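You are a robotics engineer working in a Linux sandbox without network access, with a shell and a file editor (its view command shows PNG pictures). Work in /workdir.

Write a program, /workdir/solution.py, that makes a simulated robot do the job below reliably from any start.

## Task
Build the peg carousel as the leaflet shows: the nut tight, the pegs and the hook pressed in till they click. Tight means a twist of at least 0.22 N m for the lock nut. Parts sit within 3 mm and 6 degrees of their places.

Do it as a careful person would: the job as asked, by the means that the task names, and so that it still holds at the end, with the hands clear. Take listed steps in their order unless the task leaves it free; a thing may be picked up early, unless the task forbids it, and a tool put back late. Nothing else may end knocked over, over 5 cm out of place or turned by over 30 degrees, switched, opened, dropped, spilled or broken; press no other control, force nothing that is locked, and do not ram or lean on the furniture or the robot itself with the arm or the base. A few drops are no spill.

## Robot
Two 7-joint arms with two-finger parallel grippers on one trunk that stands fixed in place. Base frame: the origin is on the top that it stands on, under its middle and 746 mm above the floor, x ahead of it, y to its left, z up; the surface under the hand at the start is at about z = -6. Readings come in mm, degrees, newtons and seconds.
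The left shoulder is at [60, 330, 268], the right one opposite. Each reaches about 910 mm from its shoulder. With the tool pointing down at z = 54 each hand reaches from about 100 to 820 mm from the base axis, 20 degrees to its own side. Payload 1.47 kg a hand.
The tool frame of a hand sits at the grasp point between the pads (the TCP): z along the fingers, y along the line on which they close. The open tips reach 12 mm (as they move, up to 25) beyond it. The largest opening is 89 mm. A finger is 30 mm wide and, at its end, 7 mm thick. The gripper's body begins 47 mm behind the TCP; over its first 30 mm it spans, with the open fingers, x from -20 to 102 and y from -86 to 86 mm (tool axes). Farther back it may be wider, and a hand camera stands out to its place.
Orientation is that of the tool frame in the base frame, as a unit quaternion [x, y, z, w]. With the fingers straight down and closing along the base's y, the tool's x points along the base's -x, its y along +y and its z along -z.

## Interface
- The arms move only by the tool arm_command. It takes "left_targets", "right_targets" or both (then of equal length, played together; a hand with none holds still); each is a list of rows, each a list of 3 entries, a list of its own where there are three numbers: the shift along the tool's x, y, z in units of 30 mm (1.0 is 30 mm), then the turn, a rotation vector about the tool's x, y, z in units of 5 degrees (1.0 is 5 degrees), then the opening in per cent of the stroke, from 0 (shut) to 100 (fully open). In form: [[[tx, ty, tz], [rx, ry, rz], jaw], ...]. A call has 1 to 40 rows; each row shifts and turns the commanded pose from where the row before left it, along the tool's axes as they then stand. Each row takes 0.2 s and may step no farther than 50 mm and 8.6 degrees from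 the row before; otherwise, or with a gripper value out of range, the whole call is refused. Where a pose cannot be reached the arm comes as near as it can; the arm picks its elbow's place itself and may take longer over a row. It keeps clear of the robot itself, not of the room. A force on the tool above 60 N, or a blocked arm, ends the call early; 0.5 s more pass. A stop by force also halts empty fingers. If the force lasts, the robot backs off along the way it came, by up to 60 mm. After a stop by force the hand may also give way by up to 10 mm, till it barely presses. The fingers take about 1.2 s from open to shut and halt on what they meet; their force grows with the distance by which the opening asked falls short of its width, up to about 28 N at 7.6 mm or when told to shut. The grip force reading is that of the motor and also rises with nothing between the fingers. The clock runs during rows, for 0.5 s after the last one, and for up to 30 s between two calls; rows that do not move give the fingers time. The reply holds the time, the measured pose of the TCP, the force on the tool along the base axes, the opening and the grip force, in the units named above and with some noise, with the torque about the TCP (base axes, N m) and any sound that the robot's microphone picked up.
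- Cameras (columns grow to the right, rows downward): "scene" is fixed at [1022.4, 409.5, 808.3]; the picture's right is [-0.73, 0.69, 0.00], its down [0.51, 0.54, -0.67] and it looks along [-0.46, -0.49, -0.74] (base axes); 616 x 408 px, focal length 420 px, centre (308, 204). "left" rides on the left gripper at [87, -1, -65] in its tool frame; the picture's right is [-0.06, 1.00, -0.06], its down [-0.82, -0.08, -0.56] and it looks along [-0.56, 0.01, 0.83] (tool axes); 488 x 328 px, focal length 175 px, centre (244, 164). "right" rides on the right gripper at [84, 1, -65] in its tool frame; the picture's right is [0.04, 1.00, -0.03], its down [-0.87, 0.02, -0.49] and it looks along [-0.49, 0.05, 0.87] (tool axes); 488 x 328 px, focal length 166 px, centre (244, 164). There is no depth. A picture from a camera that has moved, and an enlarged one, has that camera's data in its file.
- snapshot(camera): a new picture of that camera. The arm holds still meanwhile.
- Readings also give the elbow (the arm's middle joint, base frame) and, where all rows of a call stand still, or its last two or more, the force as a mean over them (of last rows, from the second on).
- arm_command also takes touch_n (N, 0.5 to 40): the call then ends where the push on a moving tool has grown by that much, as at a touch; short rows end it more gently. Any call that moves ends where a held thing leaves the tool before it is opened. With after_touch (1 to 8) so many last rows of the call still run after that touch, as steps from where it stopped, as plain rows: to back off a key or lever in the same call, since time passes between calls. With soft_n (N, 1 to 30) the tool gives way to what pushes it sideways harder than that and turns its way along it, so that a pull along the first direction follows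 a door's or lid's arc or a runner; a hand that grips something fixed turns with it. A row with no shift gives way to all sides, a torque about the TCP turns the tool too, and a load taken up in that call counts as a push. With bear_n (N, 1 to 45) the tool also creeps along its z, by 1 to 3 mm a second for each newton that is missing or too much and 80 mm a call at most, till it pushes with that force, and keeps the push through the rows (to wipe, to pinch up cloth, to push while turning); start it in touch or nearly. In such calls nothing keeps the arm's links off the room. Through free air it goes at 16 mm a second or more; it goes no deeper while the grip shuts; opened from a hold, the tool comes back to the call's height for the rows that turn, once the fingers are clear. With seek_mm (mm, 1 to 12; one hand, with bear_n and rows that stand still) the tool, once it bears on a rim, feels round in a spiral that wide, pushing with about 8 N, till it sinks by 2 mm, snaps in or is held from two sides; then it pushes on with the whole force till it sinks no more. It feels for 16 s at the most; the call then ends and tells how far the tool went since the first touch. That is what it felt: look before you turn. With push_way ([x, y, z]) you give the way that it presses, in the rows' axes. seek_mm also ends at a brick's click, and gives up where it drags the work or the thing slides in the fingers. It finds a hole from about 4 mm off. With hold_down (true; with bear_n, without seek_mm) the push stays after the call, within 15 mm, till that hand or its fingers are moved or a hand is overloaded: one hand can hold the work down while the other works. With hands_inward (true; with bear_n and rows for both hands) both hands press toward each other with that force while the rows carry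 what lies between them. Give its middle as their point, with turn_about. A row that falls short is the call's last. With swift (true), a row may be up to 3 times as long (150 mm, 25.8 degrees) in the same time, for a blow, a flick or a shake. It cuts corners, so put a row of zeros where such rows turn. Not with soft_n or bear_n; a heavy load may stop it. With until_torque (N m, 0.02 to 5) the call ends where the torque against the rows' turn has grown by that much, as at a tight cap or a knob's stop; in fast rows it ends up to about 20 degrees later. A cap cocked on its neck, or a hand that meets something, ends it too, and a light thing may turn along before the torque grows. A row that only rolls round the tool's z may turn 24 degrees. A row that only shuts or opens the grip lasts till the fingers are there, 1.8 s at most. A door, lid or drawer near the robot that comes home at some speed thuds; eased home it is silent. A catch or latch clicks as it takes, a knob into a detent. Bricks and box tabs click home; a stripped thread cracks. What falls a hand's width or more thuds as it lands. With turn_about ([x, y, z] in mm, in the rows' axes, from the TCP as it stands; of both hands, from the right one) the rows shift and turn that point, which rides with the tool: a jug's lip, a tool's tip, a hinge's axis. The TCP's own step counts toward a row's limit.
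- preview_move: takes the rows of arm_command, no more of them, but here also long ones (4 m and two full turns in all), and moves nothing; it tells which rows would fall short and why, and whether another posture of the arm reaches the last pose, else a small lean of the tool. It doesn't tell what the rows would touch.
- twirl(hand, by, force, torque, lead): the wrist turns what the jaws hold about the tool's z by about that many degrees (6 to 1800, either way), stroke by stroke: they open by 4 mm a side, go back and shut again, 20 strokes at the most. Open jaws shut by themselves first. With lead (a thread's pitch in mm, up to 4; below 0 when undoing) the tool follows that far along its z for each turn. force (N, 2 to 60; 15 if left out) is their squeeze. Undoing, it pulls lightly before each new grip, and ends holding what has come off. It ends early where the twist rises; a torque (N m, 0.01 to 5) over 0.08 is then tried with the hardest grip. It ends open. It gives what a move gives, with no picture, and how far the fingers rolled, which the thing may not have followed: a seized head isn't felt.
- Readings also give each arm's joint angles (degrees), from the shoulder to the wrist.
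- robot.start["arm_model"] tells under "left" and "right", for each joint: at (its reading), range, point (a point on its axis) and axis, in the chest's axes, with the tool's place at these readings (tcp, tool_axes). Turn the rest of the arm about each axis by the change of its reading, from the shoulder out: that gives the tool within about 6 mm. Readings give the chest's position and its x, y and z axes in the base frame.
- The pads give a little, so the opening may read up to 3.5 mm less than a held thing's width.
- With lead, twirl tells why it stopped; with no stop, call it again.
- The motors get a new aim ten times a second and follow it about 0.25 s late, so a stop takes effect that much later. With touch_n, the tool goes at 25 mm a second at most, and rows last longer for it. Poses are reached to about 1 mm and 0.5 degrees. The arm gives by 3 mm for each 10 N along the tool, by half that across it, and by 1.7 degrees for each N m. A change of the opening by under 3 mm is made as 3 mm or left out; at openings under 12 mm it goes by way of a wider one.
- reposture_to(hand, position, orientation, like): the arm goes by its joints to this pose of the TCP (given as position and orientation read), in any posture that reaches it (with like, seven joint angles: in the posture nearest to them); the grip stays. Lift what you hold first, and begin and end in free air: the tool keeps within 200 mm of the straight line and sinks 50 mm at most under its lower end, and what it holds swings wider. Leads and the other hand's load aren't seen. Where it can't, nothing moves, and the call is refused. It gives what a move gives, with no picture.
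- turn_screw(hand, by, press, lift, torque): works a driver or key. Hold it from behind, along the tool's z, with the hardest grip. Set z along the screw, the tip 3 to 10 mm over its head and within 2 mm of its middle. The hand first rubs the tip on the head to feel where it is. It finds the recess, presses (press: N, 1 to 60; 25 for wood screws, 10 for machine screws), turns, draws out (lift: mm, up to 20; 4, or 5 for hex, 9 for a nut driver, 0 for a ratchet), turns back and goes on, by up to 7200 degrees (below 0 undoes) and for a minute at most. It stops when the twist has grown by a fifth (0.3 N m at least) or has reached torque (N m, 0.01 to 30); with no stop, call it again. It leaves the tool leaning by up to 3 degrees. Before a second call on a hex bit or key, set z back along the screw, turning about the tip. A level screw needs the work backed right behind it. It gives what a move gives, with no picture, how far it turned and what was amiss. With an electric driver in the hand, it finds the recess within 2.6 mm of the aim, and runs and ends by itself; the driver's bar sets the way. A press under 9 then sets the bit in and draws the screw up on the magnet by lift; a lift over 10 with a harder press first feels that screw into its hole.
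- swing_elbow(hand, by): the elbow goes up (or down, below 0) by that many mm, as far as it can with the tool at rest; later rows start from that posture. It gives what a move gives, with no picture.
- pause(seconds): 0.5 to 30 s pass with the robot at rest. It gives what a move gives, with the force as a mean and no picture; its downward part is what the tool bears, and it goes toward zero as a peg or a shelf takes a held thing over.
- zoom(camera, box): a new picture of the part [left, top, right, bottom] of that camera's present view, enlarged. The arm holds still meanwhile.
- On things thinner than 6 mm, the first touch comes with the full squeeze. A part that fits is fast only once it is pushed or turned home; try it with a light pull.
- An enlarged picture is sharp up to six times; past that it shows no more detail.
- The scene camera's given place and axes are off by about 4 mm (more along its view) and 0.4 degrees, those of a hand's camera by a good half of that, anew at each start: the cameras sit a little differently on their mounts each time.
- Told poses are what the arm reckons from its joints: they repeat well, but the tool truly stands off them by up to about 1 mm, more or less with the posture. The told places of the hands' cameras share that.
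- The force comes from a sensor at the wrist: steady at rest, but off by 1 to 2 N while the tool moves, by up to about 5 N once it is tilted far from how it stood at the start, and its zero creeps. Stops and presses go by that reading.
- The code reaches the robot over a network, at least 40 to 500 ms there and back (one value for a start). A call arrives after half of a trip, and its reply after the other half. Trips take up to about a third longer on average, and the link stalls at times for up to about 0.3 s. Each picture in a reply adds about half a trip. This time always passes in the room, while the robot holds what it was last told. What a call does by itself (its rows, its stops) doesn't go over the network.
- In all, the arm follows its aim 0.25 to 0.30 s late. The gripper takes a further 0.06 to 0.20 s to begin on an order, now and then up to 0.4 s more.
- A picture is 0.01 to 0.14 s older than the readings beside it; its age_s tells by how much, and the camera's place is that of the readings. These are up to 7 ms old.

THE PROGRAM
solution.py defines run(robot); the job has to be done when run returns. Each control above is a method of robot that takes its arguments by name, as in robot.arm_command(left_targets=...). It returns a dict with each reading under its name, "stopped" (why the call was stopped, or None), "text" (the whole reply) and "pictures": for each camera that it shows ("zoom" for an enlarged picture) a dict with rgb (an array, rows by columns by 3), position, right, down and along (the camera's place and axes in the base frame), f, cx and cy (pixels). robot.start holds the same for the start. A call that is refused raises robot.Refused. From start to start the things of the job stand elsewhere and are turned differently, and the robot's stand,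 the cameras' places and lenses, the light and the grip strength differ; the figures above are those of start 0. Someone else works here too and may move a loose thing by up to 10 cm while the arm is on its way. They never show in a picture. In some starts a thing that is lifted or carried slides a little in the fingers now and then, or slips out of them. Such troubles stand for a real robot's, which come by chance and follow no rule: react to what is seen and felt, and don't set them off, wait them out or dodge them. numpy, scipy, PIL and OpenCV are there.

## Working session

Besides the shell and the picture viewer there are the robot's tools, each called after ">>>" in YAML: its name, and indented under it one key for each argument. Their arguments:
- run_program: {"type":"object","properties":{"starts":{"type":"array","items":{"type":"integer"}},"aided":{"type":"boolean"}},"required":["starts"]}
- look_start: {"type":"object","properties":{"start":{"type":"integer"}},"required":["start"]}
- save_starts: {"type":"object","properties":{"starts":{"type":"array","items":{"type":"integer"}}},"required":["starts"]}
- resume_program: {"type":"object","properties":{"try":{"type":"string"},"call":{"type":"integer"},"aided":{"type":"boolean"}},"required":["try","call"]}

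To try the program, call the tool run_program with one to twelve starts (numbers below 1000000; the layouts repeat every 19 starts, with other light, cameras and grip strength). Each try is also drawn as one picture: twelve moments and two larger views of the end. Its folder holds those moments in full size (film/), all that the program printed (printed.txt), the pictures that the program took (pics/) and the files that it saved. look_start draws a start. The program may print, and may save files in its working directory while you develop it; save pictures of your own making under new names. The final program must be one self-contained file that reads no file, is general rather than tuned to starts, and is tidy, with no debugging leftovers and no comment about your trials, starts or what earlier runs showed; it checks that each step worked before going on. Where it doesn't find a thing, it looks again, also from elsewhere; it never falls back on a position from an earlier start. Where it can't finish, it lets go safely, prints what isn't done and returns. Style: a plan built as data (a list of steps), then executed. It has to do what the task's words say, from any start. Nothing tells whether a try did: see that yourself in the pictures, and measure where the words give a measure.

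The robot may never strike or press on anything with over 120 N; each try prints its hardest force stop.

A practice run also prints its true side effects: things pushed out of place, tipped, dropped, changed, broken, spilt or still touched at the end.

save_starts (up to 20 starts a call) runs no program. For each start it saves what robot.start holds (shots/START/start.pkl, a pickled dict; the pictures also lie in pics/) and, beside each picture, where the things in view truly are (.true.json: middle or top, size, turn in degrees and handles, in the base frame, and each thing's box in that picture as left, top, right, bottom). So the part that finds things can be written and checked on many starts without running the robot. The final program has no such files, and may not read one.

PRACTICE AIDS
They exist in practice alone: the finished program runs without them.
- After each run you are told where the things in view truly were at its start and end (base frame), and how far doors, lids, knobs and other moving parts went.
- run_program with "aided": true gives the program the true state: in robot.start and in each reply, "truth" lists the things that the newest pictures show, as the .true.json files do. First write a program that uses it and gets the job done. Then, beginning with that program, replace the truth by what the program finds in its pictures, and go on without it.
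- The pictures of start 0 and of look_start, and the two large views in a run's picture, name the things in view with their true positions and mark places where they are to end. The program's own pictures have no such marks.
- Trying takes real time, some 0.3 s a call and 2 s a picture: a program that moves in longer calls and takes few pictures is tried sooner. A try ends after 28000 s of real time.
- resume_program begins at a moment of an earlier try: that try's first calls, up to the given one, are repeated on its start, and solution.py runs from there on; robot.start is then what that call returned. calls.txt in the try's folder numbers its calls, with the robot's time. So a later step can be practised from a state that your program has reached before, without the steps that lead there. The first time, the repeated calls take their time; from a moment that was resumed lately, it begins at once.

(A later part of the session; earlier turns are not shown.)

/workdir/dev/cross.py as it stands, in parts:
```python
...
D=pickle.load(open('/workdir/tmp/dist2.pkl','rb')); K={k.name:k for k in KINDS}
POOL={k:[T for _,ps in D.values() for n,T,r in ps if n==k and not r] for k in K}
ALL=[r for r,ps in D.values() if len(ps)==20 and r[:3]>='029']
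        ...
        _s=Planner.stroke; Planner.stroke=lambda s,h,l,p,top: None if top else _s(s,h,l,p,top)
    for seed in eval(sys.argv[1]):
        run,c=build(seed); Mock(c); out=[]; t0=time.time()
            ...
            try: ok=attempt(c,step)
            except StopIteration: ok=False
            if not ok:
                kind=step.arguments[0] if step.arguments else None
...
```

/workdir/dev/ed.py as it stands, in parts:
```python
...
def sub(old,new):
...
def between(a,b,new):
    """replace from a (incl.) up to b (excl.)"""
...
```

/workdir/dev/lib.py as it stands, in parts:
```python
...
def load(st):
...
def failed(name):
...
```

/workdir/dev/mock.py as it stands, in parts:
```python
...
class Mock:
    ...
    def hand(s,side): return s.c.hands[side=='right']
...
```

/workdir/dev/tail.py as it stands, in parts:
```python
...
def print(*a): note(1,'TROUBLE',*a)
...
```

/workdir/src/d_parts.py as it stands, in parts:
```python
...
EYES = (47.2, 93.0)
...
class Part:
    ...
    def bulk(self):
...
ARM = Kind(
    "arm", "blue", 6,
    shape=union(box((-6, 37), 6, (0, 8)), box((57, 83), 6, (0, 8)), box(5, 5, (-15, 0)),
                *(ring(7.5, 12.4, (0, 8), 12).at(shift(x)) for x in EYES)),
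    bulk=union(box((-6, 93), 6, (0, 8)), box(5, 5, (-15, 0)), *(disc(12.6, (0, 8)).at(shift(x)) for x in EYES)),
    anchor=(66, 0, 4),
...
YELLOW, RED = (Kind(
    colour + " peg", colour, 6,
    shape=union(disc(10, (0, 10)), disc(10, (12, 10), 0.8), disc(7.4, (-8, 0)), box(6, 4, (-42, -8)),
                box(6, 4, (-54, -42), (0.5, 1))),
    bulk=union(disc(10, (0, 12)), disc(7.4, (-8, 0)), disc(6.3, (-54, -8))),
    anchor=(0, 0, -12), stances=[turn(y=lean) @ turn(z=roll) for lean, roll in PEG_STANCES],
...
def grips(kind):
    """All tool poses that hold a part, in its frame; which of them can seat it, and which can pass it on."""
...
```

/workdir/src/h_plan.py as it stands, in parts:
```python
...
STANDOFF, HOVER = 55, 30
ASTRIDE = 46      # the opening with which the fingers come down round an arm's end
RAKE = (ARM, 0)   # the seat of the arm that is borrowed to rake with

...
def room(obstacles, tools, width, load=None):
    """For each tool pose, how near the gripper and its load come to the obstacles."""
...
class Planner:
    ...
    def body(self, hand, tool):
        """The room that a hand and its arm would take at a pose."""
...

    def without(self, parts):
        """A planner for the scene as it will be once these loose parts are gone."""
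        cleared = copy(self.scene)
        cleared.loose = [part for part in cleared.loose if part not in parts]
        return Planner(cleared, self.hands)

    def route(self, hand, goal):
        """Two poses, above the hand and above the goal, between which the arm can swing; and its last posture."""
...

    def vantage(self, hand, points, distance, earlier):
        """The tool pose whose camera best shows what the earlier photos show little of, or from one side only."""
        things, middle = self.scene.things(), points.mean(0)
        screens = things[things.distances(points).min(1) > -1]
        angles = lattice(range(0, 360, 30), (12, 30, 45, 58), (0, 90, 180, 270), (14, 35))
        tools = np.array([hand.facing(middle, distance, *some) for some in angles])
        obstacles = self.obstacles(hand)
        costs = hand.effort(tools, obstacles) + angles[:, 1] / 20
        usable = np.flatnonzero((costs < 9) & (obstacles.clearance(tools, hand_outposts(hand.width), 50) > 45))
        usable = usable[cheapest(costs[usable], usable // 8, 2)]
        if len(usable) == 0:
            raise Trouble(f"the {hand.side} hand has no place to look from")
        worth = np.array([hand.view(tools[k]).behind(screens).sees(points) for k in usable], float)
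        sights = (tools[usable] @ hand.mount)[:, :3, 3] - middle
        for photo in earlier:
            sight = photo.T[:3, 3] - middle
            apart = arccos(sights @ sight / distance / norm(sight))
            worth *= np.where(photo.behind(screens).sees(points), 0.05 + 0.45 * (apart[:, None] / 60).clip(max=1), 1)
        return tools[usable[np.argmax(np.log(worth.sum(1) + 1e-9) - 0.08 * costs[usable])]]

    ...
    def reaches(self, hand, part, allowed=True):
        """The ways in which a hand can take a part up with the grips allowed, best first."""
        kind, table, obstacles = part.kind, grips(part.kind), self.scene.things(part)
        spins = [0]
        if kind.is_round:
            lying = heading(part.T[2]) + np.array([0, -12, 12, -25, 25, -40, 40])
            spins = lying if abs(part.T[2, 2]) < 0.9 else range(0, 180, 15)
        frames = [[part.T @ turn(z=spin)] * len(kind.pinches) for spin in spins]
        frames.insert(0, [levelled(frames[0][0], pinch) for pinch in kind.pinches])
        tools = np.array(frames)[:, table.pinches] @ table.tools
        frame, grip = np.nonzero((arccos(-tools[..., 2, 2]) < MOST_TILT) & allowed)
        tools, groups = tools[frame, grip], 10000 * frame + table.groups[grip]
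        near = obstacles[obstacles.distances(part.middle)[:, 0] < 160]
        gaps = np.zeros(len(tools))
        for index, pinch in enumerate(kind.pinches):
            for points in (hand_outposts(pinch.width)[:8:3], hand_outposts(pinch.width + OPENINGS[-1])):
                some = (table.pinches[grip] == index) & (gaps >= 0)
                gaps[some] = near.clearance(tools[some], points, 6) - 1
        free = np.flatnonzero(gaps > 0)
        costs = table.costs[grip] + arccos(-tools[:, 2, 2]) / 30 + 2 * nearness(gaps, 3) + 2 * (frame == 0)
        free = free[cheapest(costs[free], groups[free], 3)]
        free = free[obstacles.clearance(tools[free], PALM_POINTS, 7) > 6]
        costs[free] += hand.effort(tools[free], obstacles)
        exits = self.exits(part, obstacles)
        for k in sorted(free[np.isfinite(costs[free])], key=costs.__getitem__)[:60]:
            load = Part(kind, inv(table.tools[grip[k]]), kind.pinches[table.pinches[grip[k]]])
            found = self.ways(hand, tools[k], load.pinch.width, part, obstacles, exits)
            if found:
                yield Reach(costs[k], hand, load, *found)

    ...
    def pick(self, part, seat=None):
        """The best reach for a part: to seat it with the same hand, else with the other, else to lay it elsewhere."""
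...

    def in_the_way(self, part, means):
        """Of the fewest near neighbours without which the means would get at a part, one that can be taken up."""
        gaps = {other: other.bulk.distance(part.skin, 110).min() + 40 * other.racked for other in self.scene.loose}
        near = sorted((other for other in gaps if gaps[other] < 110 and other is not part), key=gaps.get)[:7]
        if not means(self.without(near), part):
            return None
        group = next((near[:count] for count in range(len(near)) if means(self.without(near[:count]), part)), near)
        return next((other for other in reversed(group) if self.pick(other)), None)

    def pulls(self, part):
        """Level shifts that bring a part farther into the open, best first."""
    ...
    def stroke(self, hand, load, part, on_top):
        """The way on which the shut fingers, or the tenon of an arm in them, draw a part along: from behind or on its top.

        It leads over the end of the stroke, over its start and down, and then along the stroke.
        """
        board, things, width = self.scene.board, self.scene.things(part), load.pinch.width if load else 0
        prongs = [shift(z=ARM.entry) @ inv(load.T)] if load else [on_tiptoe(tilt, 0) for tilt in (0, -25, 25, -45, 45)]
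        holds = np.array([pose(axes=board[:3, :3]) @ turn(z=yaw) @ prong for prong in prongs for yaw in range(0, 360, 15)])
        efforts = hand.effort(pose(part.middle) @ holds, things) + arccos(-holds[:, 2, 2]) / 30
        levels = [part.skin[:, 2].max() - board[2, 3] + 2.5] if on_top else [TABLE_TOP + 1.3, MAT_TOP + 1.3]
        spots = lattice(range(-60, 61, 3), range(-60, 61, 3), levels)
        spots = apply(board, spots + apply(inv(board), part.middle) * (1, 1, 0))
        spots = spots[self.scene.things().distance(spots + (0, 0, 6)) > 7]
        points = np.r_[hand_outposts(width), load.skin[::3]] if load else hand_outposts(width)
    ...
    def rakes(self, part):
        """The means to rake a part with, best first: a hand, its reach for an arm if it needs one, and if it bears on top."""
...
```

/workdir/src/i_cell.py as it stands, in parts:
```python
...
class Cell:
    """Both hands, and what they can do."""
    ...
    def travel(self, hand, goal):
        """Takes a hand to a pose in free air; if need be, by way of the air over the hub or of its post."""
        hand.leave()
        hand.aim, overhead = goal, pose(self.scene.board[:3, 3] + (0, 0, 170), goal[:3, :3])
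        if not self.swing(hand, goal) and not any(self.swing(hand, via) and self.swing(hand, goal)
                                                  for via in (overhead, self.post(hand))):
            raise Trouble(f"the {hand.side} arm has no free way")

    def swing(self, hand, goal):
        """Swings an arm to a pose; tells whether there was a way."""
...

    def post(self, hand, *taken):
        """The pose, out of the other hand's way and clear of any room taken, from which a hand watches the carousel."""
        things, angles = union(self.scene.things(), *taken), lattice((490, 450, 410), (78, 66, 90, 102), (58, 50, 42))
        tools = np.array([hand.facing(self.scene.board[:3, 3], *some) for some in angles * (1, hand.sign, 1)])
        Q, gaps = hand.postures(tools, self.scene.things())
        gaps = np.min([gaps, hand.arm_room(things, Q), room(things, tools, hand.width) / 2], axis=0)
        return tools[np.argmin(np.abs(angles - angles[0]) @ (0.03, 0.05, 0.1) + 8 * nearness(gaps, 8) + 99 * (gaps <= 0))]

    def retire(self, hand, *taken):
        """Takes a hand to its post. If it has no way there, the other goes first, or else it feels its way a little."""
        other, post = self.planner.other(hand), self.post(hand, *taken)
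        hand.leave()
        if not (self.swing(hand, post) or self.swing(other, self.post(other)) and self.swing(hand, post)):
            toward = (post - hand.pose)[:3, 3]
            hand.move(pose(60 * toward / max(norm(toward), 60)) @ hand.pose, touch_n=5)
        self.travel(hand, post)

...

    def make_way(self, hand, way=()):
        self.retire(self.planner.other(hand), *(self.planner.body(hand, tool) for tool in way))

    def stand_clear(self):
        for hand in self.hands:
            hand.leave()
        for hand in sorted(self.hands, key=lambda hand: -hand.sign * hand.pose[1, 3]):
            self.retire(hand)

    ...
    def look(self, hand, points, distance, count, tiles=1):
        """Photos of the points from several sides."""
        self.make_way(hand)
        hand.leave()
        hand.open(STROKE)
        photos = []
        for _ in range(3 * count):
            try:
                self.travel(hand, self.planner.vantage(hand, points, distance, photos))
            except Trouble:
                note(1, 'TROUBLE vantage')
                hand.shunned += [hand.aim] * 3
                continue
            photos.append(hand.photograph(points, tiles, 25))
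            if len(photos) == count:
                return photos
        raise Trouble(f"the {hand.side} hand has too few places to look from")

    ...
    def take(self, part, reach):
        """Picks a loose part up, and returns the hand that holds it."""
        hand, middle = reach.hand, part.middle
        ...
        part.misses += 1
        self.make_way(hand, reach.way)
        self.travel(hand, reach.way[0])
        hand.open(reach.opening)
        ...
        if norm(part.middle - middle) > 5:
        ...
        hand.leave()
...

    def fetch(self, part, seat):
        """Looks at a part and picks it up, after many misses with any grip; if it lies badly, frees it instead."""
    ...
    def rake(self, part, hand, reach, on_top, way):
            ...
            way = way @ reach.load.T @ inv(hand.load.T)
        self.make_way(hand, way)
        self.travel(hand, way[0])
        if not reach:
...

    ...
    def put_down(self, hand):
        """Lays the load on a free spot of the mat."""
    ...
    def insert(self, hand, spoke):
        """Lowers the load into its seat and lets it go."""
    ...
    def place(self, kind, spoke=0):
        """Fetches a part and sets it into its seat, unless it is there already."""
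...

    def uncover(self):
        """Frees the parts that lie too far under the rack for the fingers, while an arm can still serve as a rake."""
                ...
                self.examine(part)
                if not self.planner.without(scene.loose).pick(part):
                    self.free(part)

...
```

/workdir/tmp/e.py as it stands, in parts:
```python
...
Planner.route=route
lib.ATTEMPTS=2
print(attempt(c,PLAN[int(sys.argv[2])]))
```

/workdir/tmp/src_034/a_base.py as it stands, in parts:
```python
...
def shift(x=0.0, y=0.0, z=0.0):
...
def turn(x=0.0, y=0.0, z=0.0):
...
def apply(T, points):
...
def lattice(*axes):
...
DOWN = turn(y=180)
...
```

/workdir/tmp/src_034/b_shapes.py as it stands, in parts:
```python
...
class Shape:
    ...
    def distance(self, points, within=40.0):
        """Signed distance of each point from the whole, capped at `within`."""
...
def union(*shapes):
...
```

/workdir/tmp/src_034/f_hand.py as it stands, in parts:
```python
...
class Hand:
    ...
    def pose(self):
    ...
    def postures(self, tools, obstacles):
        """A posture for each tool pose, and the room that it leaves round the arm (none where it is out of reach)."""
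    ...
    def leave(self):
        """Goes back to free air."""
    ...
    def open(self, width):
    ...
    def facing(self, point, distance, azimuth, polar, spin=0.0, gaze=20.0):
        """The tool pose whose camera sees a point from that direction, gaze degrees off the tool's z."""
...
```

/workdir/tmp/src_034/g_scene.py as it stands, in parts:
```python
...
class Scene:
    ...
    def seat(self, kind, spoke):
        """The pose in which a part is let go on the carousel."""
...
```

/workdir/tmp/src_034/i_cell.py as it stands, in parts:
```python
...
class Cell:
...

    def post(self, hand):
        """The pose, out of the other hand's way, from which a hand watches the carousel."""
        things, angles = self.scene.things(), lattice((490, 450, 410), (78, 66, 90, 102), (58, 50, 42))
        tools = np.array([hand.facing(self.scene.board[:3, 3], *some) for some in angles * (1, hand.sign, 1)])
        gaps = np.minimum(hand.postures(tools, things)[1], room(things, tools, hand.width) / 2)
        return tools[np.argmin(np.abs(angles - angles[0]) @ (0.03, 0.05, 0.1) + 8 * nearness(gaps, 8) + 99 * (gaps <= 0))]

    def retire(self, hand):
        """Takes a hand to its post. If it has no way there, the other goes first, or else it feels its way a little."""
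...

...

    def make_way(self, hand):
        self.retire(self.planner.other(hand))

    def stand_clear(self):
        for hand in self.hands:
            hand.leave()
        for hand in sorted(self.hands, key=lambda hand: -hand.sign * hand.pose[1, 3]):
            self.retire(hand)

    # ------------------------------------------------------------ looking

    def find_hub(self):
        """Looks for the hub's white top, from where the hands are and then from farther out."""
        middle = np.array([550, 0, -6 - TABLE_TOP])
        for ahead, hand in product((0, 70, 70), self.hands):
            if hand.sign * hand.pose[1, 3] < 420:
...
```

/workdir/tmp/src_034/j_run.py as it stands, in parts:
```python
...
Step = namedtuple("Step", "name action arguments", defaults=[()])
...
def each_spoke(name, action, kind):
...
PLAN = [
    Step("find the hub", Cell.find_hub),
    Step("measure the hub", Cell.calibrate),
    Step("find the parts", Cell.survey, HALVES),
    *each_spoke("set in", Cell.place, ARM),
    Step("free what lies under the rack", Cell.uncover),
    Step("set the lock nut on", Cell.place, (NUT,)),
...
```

```bash
cd /workdir && export OMP_NUM_THREADS=1 OPENBLAS_NUM_THREADS=1; python - <<'E'
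import sys; sys.path.insert(0,'dev')
from ed import *
between('''    def post(self, hand, *taken):''','''        return tools[np.argmin(np.abs(angles''','''    def post(self, hand):
        """The pose, out of the other hand's way, from which a hand watches the carousel."""
        things, angles = self.scene.things(), lattice((490, 450, 410), (78, 66, 90, 102), (58, 50, 42))
        tools = np.array([hand.facing(self.scene.board[:3, 3], *some) for some in angles * (1, hand.sign, 1)])
        gaps = np.minimum(hand.postures(tools, things)[1], room(things, tools, hand.width) / 2)
''')
sub('''    def retire(self, hand, *taken):''','''    def retire(self, hand):''')
sub('''self.post(hand, *taken)
''','''self.post(hand)
''')
between('''    def make_way(self, hand, way=()):''','''    def stand_clear''','''    def make_way(self, hand):
        self.retire(self.planner.other(hand))

    def reach_out(self, hand, goal):
        """Takes a hand to a pose with the other at its post or, if it is in the way there, swung out to its side."""
        other = self.planner.other(hand)
        self.retire(other)
        hand.leave()
        if self.planner.route(hand, goal) is None:
            for angle in (45, 35, 25, 15):
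                if self.swing(other, pose(other.shoulder) @ turn(z=angle * other.sign) @ pose(-other.shoulder) @ other.pose):
                    break
        self.travel(hand, goal)

''')
sub('''        self.make_way(hand, reach.way)
        self.travel(hand, reach.way[0])''','''        self.reach_out(hand, reach.way[0])''')
sub('''        self.make_way(hand, way)
        self.travel(hand, way[0])''','''        self.reach_out(hand, way[0])''')
sub('''    def without(self, parts):
        """A planner for the scene as it will be once these loose parts are gone."""''','''    def without(self, parts, *added):
        """A planner for the scene as it will be once these loose parts are gone, and any others have come."""''')
sub('''if part not in parts]
        return Planner''','''if part not in parts] + list(added)
        return Planner''')
sub('''    def uncover(self):''','''    def clear_gap(self):
        """Lays aside the parts that the last arm would shut in between its end and the rack."""
        scene = self.scene
        arm = Part(ARM, scene.seat(*LAST_ARM) @ shift(3, 0, 3))
        for part in list(scene.loose):
            if part.kind is not ARM and not part.racked and arm.bulk.distance(part.skin, 80).min() < 80:
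                if not self.planner.without(scene.loose, arm).pick(part):
                    self.put_down(self.fetch(part, None))

    def uncover(self):''')
sub('''RAKE = (ARM, 0)   # the seat of the arm that is borrowed to rake with''','''LAST_ARM = (ARM, 0)   # the seat of the arm that points at the rack, and is borrowed to rake with''')
sub('''ASTRIDE = 46      #''','''ASTRIDE = 46          #''')
sub('''    *each_spoke("set in", Cell.place, ARM),
''','''    *each_spoke("set in", Cell.place, ARM)[:-1],
    Step("clear the gap beside the rack", Cell.clear_gap),
    Step("set in the last arm", Cell.place, LAST_ARM),
''')
E
sed -i 's/\bRAKE\b/LAST_ARM/g' src/*.py; grep -n "def distance" -A14 src/b_shapes.py | head -40; cat dev/build.py; grep -n "states.bin" -B8 -A8 dev/tail.py
```

```text
24:    def distances(self, points):
25-        """Signed distance of each point from each piece."""
26-        p = np.abs(self.local(points))
27-        d = p - self.halves[:, None]
28-        r = self.rounds
29-        d[r, :, 0] = np.hypot(p[r, :, 0], p[r, :, 1]) - self.halves[r, None, 0]
30-        d[r, :, 1] = -1e3
31-        x, y, z = d.transpose(2, 0, 1)
32-        outside = np.maximum(x, 0) ** 2 + np.maximum(y, 0) ** 2 + np.maximum(z, 0) ** 2
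33-        return np.sqrt(outside) + np.minimum(np.maximum(np.maximum(x, y), z), 0)
34-
35:    def distance(self, points, within=40.0):
36-        """Signed distance of each point from the whole, capped at `within`."""
37-        flat = np.reshape(points, (-1, 3))
38-        out = np.empty(len(flat))
39-        for k in range(0, len(flat), 1500):
40-            some = flat[k:k + 1500]
41-            near = ((self.bounds[0] < some.max(0) + within) & (self.bounds[1] > some.min(0) - within)).all(1)
42-            out[k:k + 1500] = self[near].distances(some).min(0, initial=within)
43-        return out.reshape(np.shape(points)[:-1])
44-
45-    def clearance(self, poses, points, within=20.0):
46-        """For each pose, how near the points come to the shape when they are set there."""
47-        poses = np.reshape(poses, (-1, 4, 4))
48-        return self.distance(points @ poses[:, :3, :3].transpose(0, 2, 1) + poses[:, None, :3, 3], within).min(1)
49-
"""build.py [final] [stop=N] [resume=RUN:STEP] [extra=FILE]"""
import sys,glob,re,pickle,base64
A=dict(a.split('=') if '=' in a else (a,1) for a in sys.argv[1:])
s=''.join(open(f).read() for f in sorted(glob.glob('/workdir/src/*.py')))
def records(f):
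    with open(f,'rb') as h:
        while True:
            try: yield pickle.load(h)
            except EOFError: return
if 'final' in A: s=re.sub(r'\n *note\(.*','',s)
else:
    res=None
    if 'resume' in A:
        r,k=A['resume'].split(':'); rec=[x for x in records(glob.glob('/workdir/runs/%s/states.bin'%r)[0]) if x[0]==int(k)][-1]
        res=base64.b64encode(pickle.dumps(rec)); print('resume',r,'call',rec[1])
    s+='\nSTRICT=%s'%A.get('strict',0)+'\nSTOP=%s\nRESUME=%r\n'%(A.get('stop',999),res)+open('/workdir/dev/tail.py').read()
    if 'extra' in A: s+=open(A['extra']).read()
compile(s,'solution.py','exec'); open('/workdir/solution.py','w').write(s); print(len(s.splitlines()),'lines')
45-        h=k.get('hand') or ('left' if 'left_targets' in k else 'right')
46-        note(3,name[:6],h[0],len(k.get(h+'_targets',[])),{a:b for a,b in k.items() if a in('touch_n','bear_n','seek_mm','until_torque')} or '',np.array(r[h+'_position']),'F',np.array(r[h+'_contact_force']),'Tz',r[h+'_torque'][2],'w',r[h+'_gripper_width'],'J',np.int32(r[h+'_joint angles']).tolist(),(r['stopped'] or '')[:110],{a:b for a,b in r.items() if not a.startswith(('left','right','chest','stopped')) and a not in('text','pictures','truth','time')} or '')
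47-    return r
48-Link.call=_logged
49-_attempt=attempt
50-def attempt(cell,step):
51-    i=PLAN.index(step)
52-    if i<_S.get('first',0): return True
53:    with open('states.bin','ab') as f: pickle.dump((i,_S['calls'],_dumps((cell,{k:v for k,v in cell.link.readings.items() if k!='pictures'}),False)),f)
54-    if i>=STOP: return True
55-    note(1,'==== STEP',i,step.name,'t',cell.link.readings['time'])
56-    try: ok=_attempt(cell,step)
57-    except Exception: ok=False; note(1,traceback.format_exc()); builtins.print(i,traceback.format_exc()[-150:])
58-    if not ok: note(0,'FAILED',i)
59-    return ok or (i>11 and not STRICT)
60-_run=run; _Cell=Cell
61-def run(robot):
```

```bash
cd /workdir && export OMP_NUM_THREADS=1 OPENBLAS_NUM_THREADS=1
sed -i 's/i>11 and not STRICT/i>12 and not STRICT/' dev/tail.py
python - <<'E'
s=open('dev/cross.py').read()
s=s.replace("if n==k and not r] for k in K}","if n==k and not r and not('peg' in n and apply(T,RED.middle)[2]>-45)] for k in K}\nPOOL['red peg']=POOL['yellow peg']=POOL['red peg']+POOL['yellow peg']")
s=s.replace("    for seed in eval","""    Cell.press=lambda *a: None
    PLAN[:]=[Step(p.name,Cell.press) if p.name.startswith('press') else p for p in PLAN]
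    class Done(BaseException): pass
    _f=Cell.fetch
    def fetch(s,part,seat):
        if part.racked and seat is not None and s.planner.pick(part):
            s.scene.loose.remove(part); s.scene.built[step.arguments[0],(step.arguments+(0,))[1]]=Part(part.kind,seat,racked=True); raise Done
        if seat is None: lib.print('GAP')
        return _f(s,part,seat)
    Cell.fetch=fetch
    for seed in eval""")
s=s.replace("            except StopIteration: ok=False","            except StopIteration: ok=False\n            except Done: ok=True")
open('dev/cross.py','w').write(s)
E
python tmp/e.py 2 30
NOTOP=1 nohup python dev/cross.py 'range(100,200)' > tmp/cr.out 2>&1 &
sleep 500; cat tmp/cr.out
```

```text
take red peg [278.64 169.44 -63.06] right cost 3.86 w 20 36 tilt 23.32 2 1
NOROUTE right [-305.   15.  263.] [278. 189.  28.] room [-2.41] [-2.41] [-26.68] [12.] other [ 274. -134.  262.] 28
NOROUTE left [ 274. -134.  262.] [646. -57. 262.] room [20.] [20.] [-39.25] [-39.25] other [-305.   15.  263.] 89
NOROUTE left [ 274. -134.  262.] [571. -99. 262.] room [20.] [20.] [-30.9] [-30.9] other [-305.   15.  263.] 89
NOROUTE left [ 274. -134.  262.] [ 489. -128.  262.] room [20.] [20.] [-17.54] [-17.54] other [-305.   15.  263.] 89
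NOROUTE left [ 274. -134.  262.] [ 404. -142.  262.] room [20.] [20.] [-2.73] [-2.73] other [-305.   15.  263.] 89
NOROUTE right [-305.   15.  263.] [278. 189.  28.] room [-2.41] [-2.41] [-26.68] [12.] other [ 274. -134.  262.] 28
NOROUTE right [ -0.   0. 170.] [278. 189.  28.] room [-2.41] [-2.41] [-26.68] [12.] other [ 274. -134.  262.] 28
NOROUTE right [-305.   15.  263.] [278. 189.  28.] room [-2.41] [-2.41] [-26.68] [12.] other [ 274. -134.  262.] 28

set in red peg 6: the right arm has no free way
rake red peg right False True [[257.64 175.44  56.16]
 [257.64 175.44 -23.84]
 [292.64 175.44 -23.84]]
TOP

set in red peg 6: the red peg had to be raked out first
False
100 107 50s free what lies under rack: yellow had to be raked out first
101 137 305s GAP | free what lies under rack: a yellow lay in way of red | free what lies under rack: a red lay in way of red | free what lies under rack: red had to be raked out first | red 6: a hook lay in way of red
102 139 57s yellow 6: a hook lay in way of yellow | yellow 6: fingers cannot get at yellow | FAIL@18 [[280.0, -65.0, -51.0]]
103 105 58s red 6: a hook lay in way of red
```

```bash
cd /workdir && export OMP_NUM_THREADS=1 OPENBLAS_NUM_THREADS=1; python - <<'E'
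import sys; sys.path.insert(0,'dev')
from ed import *
between('''            for angle in (45, 35, 25, 15):''','''                    break
        self.travel(hand, goal)''','''            for x, y in product((490, 430), (-100, 0, 100)):
                if self.swing(other, self.scene.board @ shift(x * other.sign, y, 180) @ turn(z=-90) @ DOWN):
''')
sub("swung out to its side.","out at its side.")
E
python tmp/e.py 2 30; python tmp/fx.py 102; cat tmp/cr.out
```

```text
take red peg [278.64 169.44 -63.06] right cost 3.86 w 20 36 tilt 23.32 2 1
NOROUTE right [-305.   15.  263.] [278. 189.  28.] room [-2.41] [-2.41] [-26.68] [12.] other [ 274. -134.  262.] 28
NOROUTE left [ 274. -134.  262.] [ 490. -100.  180.] room [20.] [20.] [-inf] [-inf] other [-305.   15.  263.] 89
NOROUTE left [ 274. -134.  262.] [490.   0. 180.] room [20.] [20.] [-inf] [-inf] other [-305.   15.  263.] 89
NOROUTE right [-305.   15.  263.] [278. 189.  28.] room [6.23] [6.23] [-11.65] [12.] other [490. 100. 180.] 28
NOROUTE right [ -0.   0. 170.] [278. 189.  28.] room [6.23] [6.23] [-11.65] [12.] other [490. 100. 180.] 28
NOROUTE right [-305.   15.  263.] [278. 189.  28.] room [6.23] [6.23] [-11.65] [12.] other [490. 100. 180.] 28

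set in red peg 6: the right arm has no free way
rake red peg right False True [[257.64 175.44  56.16]
 [257.64 175.44 -23.84]
 [292.64 175.44 -23.84]]
TOP

set in red peg 6: the red peg had to be raked out first
False
102 [array([319., 546., 203.]), array([-319.,  378.,  203.])]
100 107 50s free what lies under rack: yellow had to be raked out first
101 137 305s GAP | free what lies under rack: a yellow lay in way of red | free what lies under rack: a red lay in way of red | free what lies under rack: red had to be raked out first | red 6: a hook lay in way of red
102 139 57s yellow 6: a hook lay in way of yellow | yellow 6: fingers cannot get at yellow | FAIL@18 [[280.0, -65.0, -51.0]]
103 105 58s red 6: a hook lay in way of red
104 107 49s GAP | red 6: a hook lay in way of red
```

View /workdir/tmp/a.png

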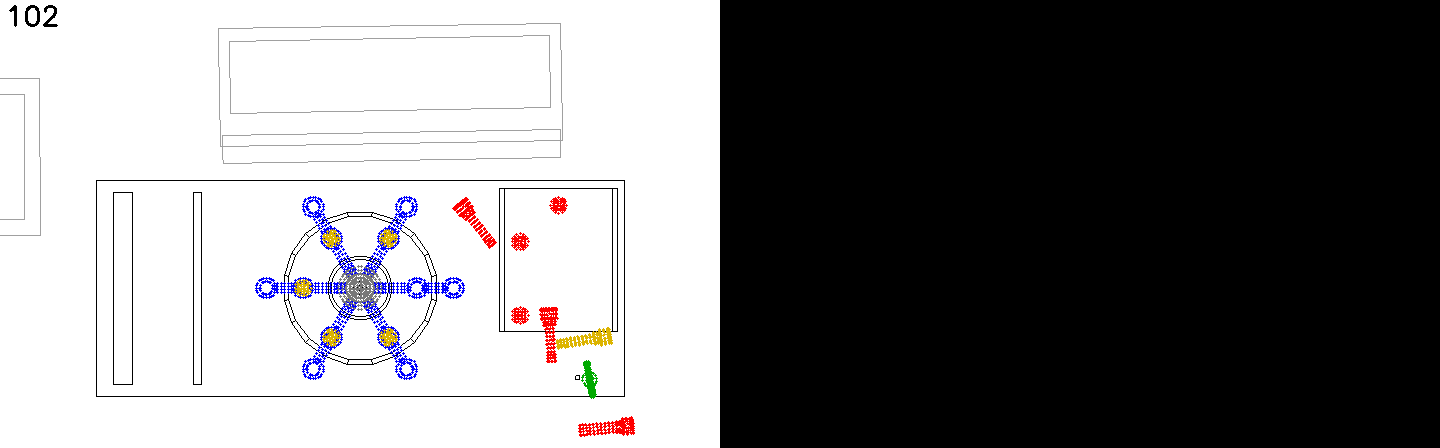

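```bash
cd /workdir && export OMP_NUM_THREADS=1 OPENBLAS_NUM_THREADS=1; pkill -f cross.py; cat tmp/cr.out | tail -n +6; python - <<'E'
import sys; sys.path.insert(0,'dev')
from ed import *
sub("y, 180) @ turn(z=-90) @ DOWN","y, 180) @ turn(z=90) @ DOWN")
sub('''    def in_the_way(self, part, means):''','''    def is_trapped(self, part):
        """Whether a part cannot be taken up, whichever others are taken first."""
        left = [other for other in self.scene.loose if not other.racked and other.bulk.distance(part.skin, 80).min() < 80]
        while part in left:
            planner = self.without(self.scene.loose, *left)
            free = next((other for other in sorted(left, key=lambda other: other is not part) if planner.pick(other)), None)
            if free is None:
                return True
            left.remove(free)
        return False

    def in_the_way(self, part, means):''')
sub("                if not self.planner.without(scene.loose).pick(part):","                if self.planner.is_trapped(part):")
E
python tmp/e.py 2 30; cat > tmp/e2.py <<'E'
import sys; sys.path.insert(0,'/workdir/dev')
import lib,cross
from cross import *
for st,(run,ps) in D.items():
    P=[Part(K[n],T,racked=r) for n,T,r in ps]
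    print(st,[(p.kind.name[0],round(union(*[o.bulk for o in P if o is not p]).distance(p.skin).min())) for p in P if not p.racked])
E
python tmp/e2.py | tr -d "'(),"
```

```text
take red peg [278.64 169.44 -63.06] right cost 3.86 w 20 36 tilt 23.32 2 1
NOROUTE right [-305.   15.  263.] [278. 189.  28.] room [-2.41] [-2.41] [-26.68] [12.] other [ 274. -134.  262.] 28
NOROUTE right [-305.   15.  263.] [278. 189.  28.] room [20.] [20.] [-12.07] [12.] other [ 490. -100.  180.] 28
NOROUTE right [ -0.   0. 170.] [278. 189.  28.] room [20.] [20.] [-12.07] [12.] other [ 490. -100.  180.] 28
NOROUTE right [-305.   15.  263.] [278. 189.  28.] room [20.] [20.] [-12.07] [12.] other [ 490. -100.  180.] 28

set in red peg 6: the right arm has no free way
rake red peg right False True [[257.64 175.44  56.16]
 [257.64 175.44 -23.84]
 [292.64 175.44 -23.84]]
TOP

set in red peg 6: the red peg had to be raked out first
False
0 [h 13 a 40 y 13 y 17 l 35 a 21 a 40 a 40]
1 [h 13 y 26 y 27 y 2 r 21 r 0 r 14 l 40 a 40 a 25 a 25]
2 [h 14 y 0 r 1 r 35 r 14 l 40 a 30 a 22]
3 [h 19 y 5 y 40 y 11 r 27 r 5 l 40 a 22 a 24 a 28]
4 [h 12 y 0 y 10 r -1 r 28 l 18 a 35 a 40 a 31]
5 [y 7 r 8 r 8 l 40 a 40 a 23 a 27 a 37]
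6 [h 32 y 32 r 27 r 12 a 40 a 40 a 6 a 6 a 40 l 40]
7 [r 35 r 3 a 40 a 40 a 40 a 40 l 40]
8 [h 14 y 12 y 5 r 5 l 28 a 21 a 33 a 34]
9 [h 18 y 16 y -1 y 2 r 8 l 20 a 40 a 40 a 29 a 40]
10 [h 28 y 23 r 29 r 40 l 40]
11 [h 38 a 40 y 8 y 4 r 4 l 20 a 28 a 36 a 28 a 40 a 36]
12 [h 0 y 20 y 3 y 1 r 40 r 34 l 40 a 39]
13 [h 5 y 5 y 0 r 8 l 40 a 40 a 28 a 28 a 40]
14 [h 27 y 14 y 29 r 27 r 14 l 40 a 40 a 40 a 28 a 20]
15 [h 0 y 0 r 7 r 10 l 40 a 21 a 12 a 12 a 22 a 22]
16 [y 4 y 4 r 30 r 12 l 40 a 40 a 33]
17 [h 27 y 22 y 10 r 29 r 15 l 40 a 23 a 28 a 32 a 23]
18 [h 6 y 2 r 17 r 2 r 40 l 40 a 30 a 36 a 36]
```

```bash
cd /workdir && export OMP_NUM_THREADS=1 OPENBLAS_NUM_THREADS=1; python - <<'E'
import sys; sys.path.insert(0,'dev')
from ed import *
between('''    def reach_out(self, hand, goal):''','''    def stand_clear''','')
sub('''        self.reach_out(hand, reach.way[0])''','''        self.make_way(hand)
        self.travel(hand, reach.way[0])''')
sub('''        self.reach_out(hand, way[0])''','''        self.make_way(hand)
        self.travel(hand, way[0])''')
s=open('src/i_cell.py').read(); post=s[s.index('    def post(self, hand):'):s.index('    def retire(')]
open('src/i_cell.py','w').write(s.replace(post,'').replace('self.post(','self.planner.post('))
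sub('''    def vantage(self''',post+'''    def beside(self, hand, part):
        """What a hand has to keep clear of at a part, with the other hand at its post."""
        return union(self.scene.things(part), self.body(self.other(hand), self.post(self.other(hand))))

    def vantage(self''')
sub("grips(part.kind), self.scene.things(part)","grips(part.kind), self.beside(hand, part)")
sub("        board, things, width = self.scene.board, self.scene.things(part), load","        board, things, width = self.scene.board, self.beside(hand, part), load")
E
python tmp/e.py 2 30
```

```text
rake red peg right False True [[257.64 175.44  56.16]
 [257.64 175.44 -23.84]
 [292.64 175.44 -23.84]]
TOP

set in red peg 6: the red peg had to be raked out first
rake red peg right False False [[260.64 169.44  45.18]
 [260.64 169.44 -34.82]
 [295.64 169.44 -34.82]]

set in red peg 6: the red peg had to be raked out first
False
```

```bash
cd /workdir && export OMP_NUM_THREADS=1 OPENBLAS_NUM_THREADS=1; sed -i 's/lib.ATTEMPTS=2/lib.ATTEMPTS=7/' tmp/e.py; python tmp/e.py 2 30 | grep -v '^$' | tail -8; NOTOP=1 timeout 5000 python dev/cross.py '[102]+list(range(105,200))' > tmp/cr.out 2>&1; cat tmp/cr.out
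```

```text
rake red peg right False False [[260.64 169.44  45.18]
 [260.64 169.44 -34.82]
 [295.64 169.44 -34.82]]
set in red peg 6: the red peg had to be raked out first
take red peg [338.64 169.44 -63.06] left cost 5.15 w 8 24 tilt 35.06 2 1
handover [160. -90.  70.] [-0.21 -0.86 -0.47] [ 0.52  0.71 -0.47] 0.88
lowered -0.5 [-0. -0.] [ 0.4 -0.3  0. ]
True
Still running in the background as job /tmp/bash_jobs.1000/777a1776275a (pid 15731).
```

```bash
cd /workdir && sleep 570; cat tmp/cr.out | sed 's/ lay in way of /</g; s/ had to be raked out first/ RAKE/g; s/free what lies under rack/U/g'
```

```text
102 139 58s U: a hook<yellow | U: yellow RAKE
105 136 44s 
106 105 42s 
107 134 49s yellow 6: a hook<yellow
108 133 66s U: yellow RAKE
109 105 34s GAP
110 105 61s yellow 6: a red<yellow
111 141 76s U: red RAKE | red 6: a hook<red
112 135 83s U: red RAKE
113 136 40s 
114 135 66s yellow 4: a hook<yellow
115 106 56s 
116 136 35s 
117 134 264s U: fingers cannot get at yellow | FAIL@10 []
118 139 68s yellow 6: a hook<yellow
119 139 203s U: yellow RAKE | U: fingers cannot get at yellow | FAIL@10 []
120 137 67s U: yellow RAKE
121 136 42s 
122 131 55s yellow 6: a hook<yellow
123 133 44s GAP | set hook on: hook RAKE
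124 131 55s U: a hook<red | U: red RAKE
125 139 51s GAP | yellow 6: a hook<yellow
126 136 32s 
127 141 32s 
128 107 42s 
129 105 57s yellow 6: a hook<yellow
```

```bash
cd /workdir && export OMP_NUM_THREADS=1 OPENBLAS_NUM_THREADS=1; python tmp/fx.py 117 119
```

```text
117 [array([244., 549., 206.]), array([-407.,  444.,  206.])]
119 [array([319., 546., 203.]), array([-319.,  378.,  203.])]
```

View /workdir/tmp/a.png

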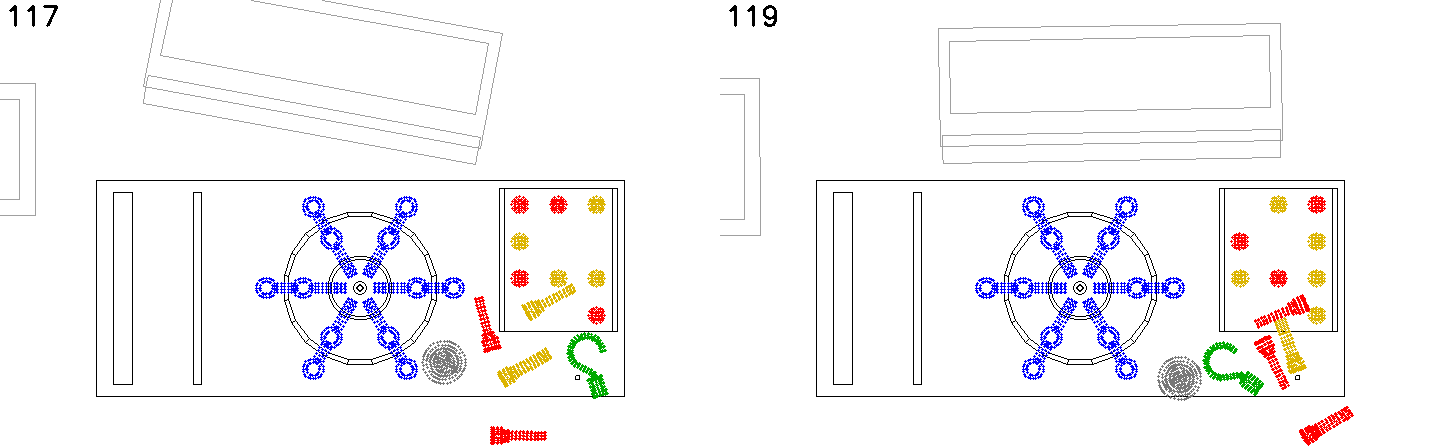

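```bash
cd /workdir && export OMP_NUM_THREADS=1 OPENBLAS_NUM_THREADS=1; cat > tmp/e2.py <<'E'
import sys; sys.path.insert(0,'/workdir/dev')
import lib,mock
from mock import *
for name,at in (('x117',(238,-18,-50)),('x119',(260,-72,-50))):
  c=failed(name); Mock(c); sc=c.scene; B=inv(sc.board)
  p=min(sc.loose,key=lambda q:norm(apply(B,q.middle)-at)+99*q.racked)
  if name=='x119':
    lib.VERBOSE=1; lib.print=print
    try: c.uncover()
    except Trouble as e: print(e); c.place(ARM,0)
  print(apply(B,p.middle))
  gaps = {o: o.bulk.distance(p.skin, 110).min() + 40 * o.racked for o in sc.loose}
  near = sorted((o for o in gaps if gaps[o] < 110 and o is not p), key=gaps.get)
  print([(o.kind.name[0],apply(B,o.middle)[:2].round().tolist(),round(gaps[o]),bool(c.planner.pick(o))) for o in near])
  for pl in (c.planner.without([q for q in sc.loose if q is not p]),c.planner.without(near[:7])):
    print('pick',bool(pl.pick(p)),[(B[:3,:3]@u).round()[:2].tolist() for u in pl.pulls(p)])
    for hand,reach,top in list(pl.rakes(p))[2:6]:
        w=pl.stroke(hand,reach and reach.load,p,top); print(hand.side,reach and reach.load.T[2].round(2).tolist(),top,None if w is None else (B@w)[2:,:3,3].round().tolist())
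E
timeout 560 python tmp/e2.py
```

```text
[237.51 -15.72 -50.91]
[('y', [206.0, -98.0], 42, True), ('r', [157.0, -45.0], 45, True), ('y', [248.0, 12.0], 49, True), ('h', [288.0, -96.0], 50, True), ('y', [296.0, 12.0], 65, True), ('r', [200.0, 12.0], 66, True), ('r', [296.0, -34.0], 74, True), ('l', [105.0, -93.0], 93, True), ('y', [200.0, 58.0], 110, True)]
pick False [[-0.0, -80.0], [-40.0, -69.0], [-0.0, -55.0], [40.0, -69.0], [28.0, -48.0], [-28.0, -48.0], [-0.0, -35.0], [18.0, -30.0], [18.0, 30.0], [0.0, 35.0]]
left [0.0, -0.0, -1.0, 24.61] False None
left [0.26, -0.0, -0.97, -1.59] False None
left [0.26, -0.0, -0.97, 0.41] False None
left [0.0, -0.0, -1.0, 24.61] False None
pick False [[-0.0, -80.0], [-40.0, -69.0], [-0.0, -55.0], [40.0, -69.0], [28.0, -48.0], [-28.0, -48.0], [-0.0, -35.0], [18.0, -30.0], [18.0, 30.0], [0.0, 35.0]]
left [0.0, -0.0, -1.0, 24.61] False None
left [0.26, -0.0, -0.97, -1.59] False None
left [0.26, -0.0, -0.97, 0.41] False None
left [0.0, -0.0, -1.0, 24.61] False None
rake yellow peg left True False [[ 328.65 -140.04    4.91]
 [ 328.65 -140.04  -19.09]
 [ 298.34 -157.54  -19.09]]
take arm [73.7  0.  -3.5] left cost 0.83 w 25 41 tilt 0.0 2 1
the yellow peg had to be raked out first
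[235.17 -86.5  -51.95]
[('r', [242.0, -94.0], -6, False), ('r', [252.0, -32.0], 4, False), ('h', [191.0, -102.0], 7, True), ('r', [309.0, -171.0], 66, True), ('l', [125.0, -113.0], 80, True), ('r', [248.0, 12.0], 102, True), ('y', [296.0, -34.0], 102, True), ('y', [200.0, 12.0], 105, True)]
pick True [[-35.0, 0.0], [-80.0, 0.0], [-30.0, 17.0], [-55.0, 0.0], [-17.0, 30.0], [30.0, 18.0], [18.0, 30.0], [0.0, 35.0], [48.0, 28.0], [55.0, 0.0]]
left [0.0, -0.0, -1.0, 24.61] False [[349.0, -86.0, 61.0], [349.0, -86.0, -19.0], [314.0, -86.0, -19.0]]
left [0.0, -0.0, -1.0, 24.61] False [[349.0, -86.0, 61.0], [349.0, -86.0, -19.0], [314.0, -86.0, -19.0]]
left [-0.26, -0.0, -0.97, 46.55] False [[354.0, -86.0, 58.0], [354.0, -86.0, -22.0], [319.0, -86.0, -22.0]]
left [-0.26, -0.0, -0.97, 48.55] False [[355.0, -86.0, 60.0], [355.0, -86.0, -20.0], [320.0, -86.0, -20.0]]
pick True [[-35.0, 0.0], [-80.0, 0.0], [-30.0, 17.0], [-55.0, 0.0], [-17.0, 30.0], [30.0, 18.0], [18.0, 30.0], [0.0, 35.0], [48.0, 28.0], [55.0, 0.0]]
left [0.0, -0.0, -1.0, 24.61] False [[349.0, -86.0, 61.0], [349.0, -86.0, -19.0], [314.0, -86.0, -19.0]]
left [0.0, -0.0, -1.0, 24.61] False [[349.0, -86.0, 61.0], [349.0, -86.0, -19.0], [314.0, -86.0, -19.0]]
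left [-0.26, -0.0, -0.97, 46.55] False [[354.0, -86.0, 58.0], [354.0, -86.0, -22.0], [319.0, -86.0, -22.0]]
left [-0.26, -0.0, -0.97, 48.55] False [[355.0, -86.0, 60.0], [355.0, -86.0, -20.0], [320.0, -86.0, -20.0]]
```

```bash
cd /workdir && export OMP_NUM_THREADS=1 OPENBLAS_NUM_THREADS=1; pkill -STOP -f dev/cross.py; cat > tmp/e2.py <<'E'
import sys; sys.path.insert(0,'/workdir/dev')
import lib,mock
from mock import *
c=failed('x117'); Mock(c); sc=c.scene; B=inv(sc.board); h=c.hands[0]
p=min(sc.loose,key=lambda q:norm(apply(B,q.middle)-(238,-18,-50))+99*q.racked)
pl=c.planner.without([q for q in sc.loose if q is not p]); g=grips(ARM)
for grp in (1000,1001,1015,1016,1345,1346):
  for far in (0,1):
    t0=time.time()
    r=next(pl.reaches(h,sc.built[ARM,0],(g.groups==grp)&((g.tools@(0,0,20,1))[:,0]>100*far)),None)
    if not r: print(grp,far,'no reach'); continue
    w=pl.stroke(h,r.load,p,False); print(grp,far,inv(r.load.T)[:3,2:].T.round(1).tolist(),None if w is None else (B@w)[2:,:3,3].round().tolist(),round(time.time()-t0))
E
timeout 560 python tmp/e2.py; pkill -CONT -f dev/cross.py; tail -n +27 tmp/cr.out | sed 's/ lay in way of /</g; s/ had to be raked out first/ RAKE/g; s/free what lies under rack/U/g'
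```

```text
1000 0 [[0.0, 0.0, -1.0], [93.0, 0.0, 24.6]] None 3
1000 1 [[0.0, 0.0, -1.0], [101.0, 0.0, 24.6]] None 3
1001 0 [[0.0, -0.0, -1.0], [93.0, -0.0, 24.6]] None 5
1001 1 [[0.0, -0.0, -1.0], [101.0, -0.0, 24.6]] None 6
1015 0 [[-0.3, 0.0, -1.0], [97.8, 0.0, 22.0]] None 4
1015 1 [[-0.3, 0.0, -1.0], [105.5, 0.0, 19.9]] None 4
1016 0 [[-0.3, 0.0, -1.0], [97.8, -0.0, 22.0]] None 6
1016 1 [[-0.3, 0.0, -1.0], [105.5, -0.0, 19.9]] None 5
1345 0 [[0.3, 0.0, -1.0], [88.2, 0.0, 22.0]] None 2
1345 1 [[0.3, 0.0, -1.0], [95.9, 0.0, 24.1]] [[321.0, -78.0, 4.0], [321.0, -78.0, -20.0], [281.0, -147.0, -20.0]] 0
1346 0 [[0.3, 0.0, -1.0], [88.2, 0.0, 22.0]] None 5
1346 1 [[0.3, 0.0, -1.0], [95.9, 0.0, 24.1]] [[321.0, -78.0, 4.0], [321.0, -78.0, -20.0], [281.0, -147.0, -20.0]] 1
130 107 54s U: red RAKE
131 141 37s 
```

```bash
cd /workdir && export OMP_NUM_THREADS=1 OPENBLAS_NUM_THREADS=1; pkill -f dev/cross.py; cat > tmp/e2.py <<'E'
import sys; sys.path.insert(0,'/workdir/dev')
import lib,mock
from mock import *
c=failed('x117'); Mock(c); sc=c.scene; B=inv(sc.board); h=c.hands[0]
p=min(sc.loose,key=lambda q:norm(apply(B,q.middle)-(238,-18,-50))+99*q.racked)
pl=c.planner.without([q for q in sc.loose if q is not p]); g=grips(ARM)
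R=[]
for grp,far in product((1000,1001,1345,1346,1330,1331),(0,1)):
    r=next(pl.reaches(h,sc.built[ARM,0],(g.groups==grp)&((g.tools@(0,0,20,1))[:,0]>100*far)),None)
    if r and (far or grp<1002): R.append(r); print(grp,far,inv(r.load.T)[:3,3].round(1),round(r.cost,1))
for x,y,yaw in ((225,-10,200),(260,-5,20),(240,5,100),(230,15,60),(260,15,-60),(250,75,10),(225,90,170),(270,100,200),(215,-35,0),(283,-25,180),(205,-20,90),(300,-20,90)):
    p.T=sc.board@shift(x,y,-53)@turn(z=yaw)@turn(y=84)@pose(-RED.middle)
    print(x,y,yaw,''.join('-' if pl.stroke(h,r.load,p,False) is None else 'A' for r in R),flush=True)
E
timeout 575 python tmp/e2.py
```

```text
1000 0 [93.   0.  24.6] 0.6
1000 1 [101.    0.   24.6] 1.0
1001 0 [93.  -0.  24.6] 1.3
1001 1 [101.   -0.   24.6] 1.7
1345 1 [95.9  0.  24.1] 1.6
1346 1 [95.9  0.  24.1] 2.3
1331 1 [90.6 -0.  24.1] 2.9
225 -10 200 -AAA-AA
260 -5 20 AAAAAAA
240 5 100 -------
230 15 60 --AA-A-
260 15 -60 -------
250 75 10 AA--A--
225 90 170 AAAAAA-
270 100 200 AAAAAAA
215 -35 0 AAAAAAA
283 -25 180 AAAAAAA
205 -20 90 AAAAAAA
300 -20 90 -------
```

```bash
cd /workdir && export OMP_NUM_THREADS=1 OPENBLAS_NUM_THREADS=1; python - <<'E'
import sys; sys.path.insert(0,'dev')
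from ed import *
between('''            reaches = self.reaches(hands[0], self.scene.built[LAST_ARM]''','''        yield from ((hand, None, True)''','''            table, arm = grips(ARM), self.scene.built[LAST_ARM]
            by_eye = (table.pinches == 1) & (table.tools[:, 2, 2] < -0.9)
            far_out = by_eye & (table.tools[:, 0] @ (0, 0, 20, 1) > EYES[1] + 7)
            for allowed in [by_eye] + [far_out & (table.groups == group) for group in np.unique(table.groups[far_out])]:
                yield from ((hands[0], reach, False) for reach in islice(self.reaches(hands[0], arm, allowed), 1))
''')
E
cat > tmp/cr.sh <<'E'
sed 's/ lay in way of /</g; s/ had to be raked out first/ RAKE/g; s/free what lies under rack/U/g' /workdir/tmp/cr.out
E
NOTOP=1 nohup timeout 4000 python dev/cross.py '[117]+list(range(132,200))' > tmp/cr.out 2>&1 &
sleep 575
```

```text
(no output)
```

```bash
sleep 575
```

```text
(no output)
```

```bash
sleep 575
```

```text
(no output)
```

```bash
sleep 575
```

```text
(no output)
```

```bash
sleep 575; sh /workdir/tmp/cr.sh
```

```text
117 134 348s U: a yellow<yellow | U: yellow RAKE
132 131 225s U: a yellow<yellow | U: yellow RAKE | yellow 6: a red<yellow
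133 141 352s U: red RAKE | FAIL@10 []
134 129 45s 
135 141 42s GAP | red 6: a hook<red
136 151 88s GAP | yellow 6: a red<yellow
137 141 306s U: a yellow<red | U: red RAKE | red 6: a hook<red
138 106 35s 
139 139 50s red 6: a hook<red
140 106 85s U: yellow RAKE | red 6: a hook<red
141 139 55s red 6: a hook<red
142 133 499s U: a yellow<yellow | U: yellow RAKE
143 151 45s 
144 137 41s 
145 141 639s U: fingers cannot get at yellow | FAIL@10 []
146 131 48s 
```

```bash
cd /workdir && export OMP_NUM_THREADS=1 OPENBLAS_NUM_THREADS=1; pkill -f dev/cross.py; python tmp/fx.py 133 145; sed -i 's/lib.ATTEMPTS=7/lib.ATTEMPTS=4/' tmp/e.py; timeout 400 python tmp/e.py 133 10 | grep -A2 rake\  | tr -d '\n' | sed 's/rake/\nrake/g'
```

```text
133 [array([316., 496., 197.]), array([-342.,  437.,  197.])]
145 [array([316., 496., 197.]), array([-342.,  437.,  197.])]

rake red peg left True False [[ 289.57 -149.78   60.91] [ 289.57 -149.78  -19.09] [ 241.94 -177.28  -19.09]]--
rake red peg left True False [[ 255.15 -131.44    4.91] [ 255.15 -131.44  -19.09] [ 285.46 -148.94  -19.09]]--
rake red peg left True False [[ 336.39 -152.66   60.91] [ 336.39 -152.66  -19.09] [ 306.08 -135.16  -19.09]]--
rake red peg left True False [[ 255.15 -131.44    4.91] [ 255.15 -131.44  -19.09] [ 285.46 -148.94  -19.09]]
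```

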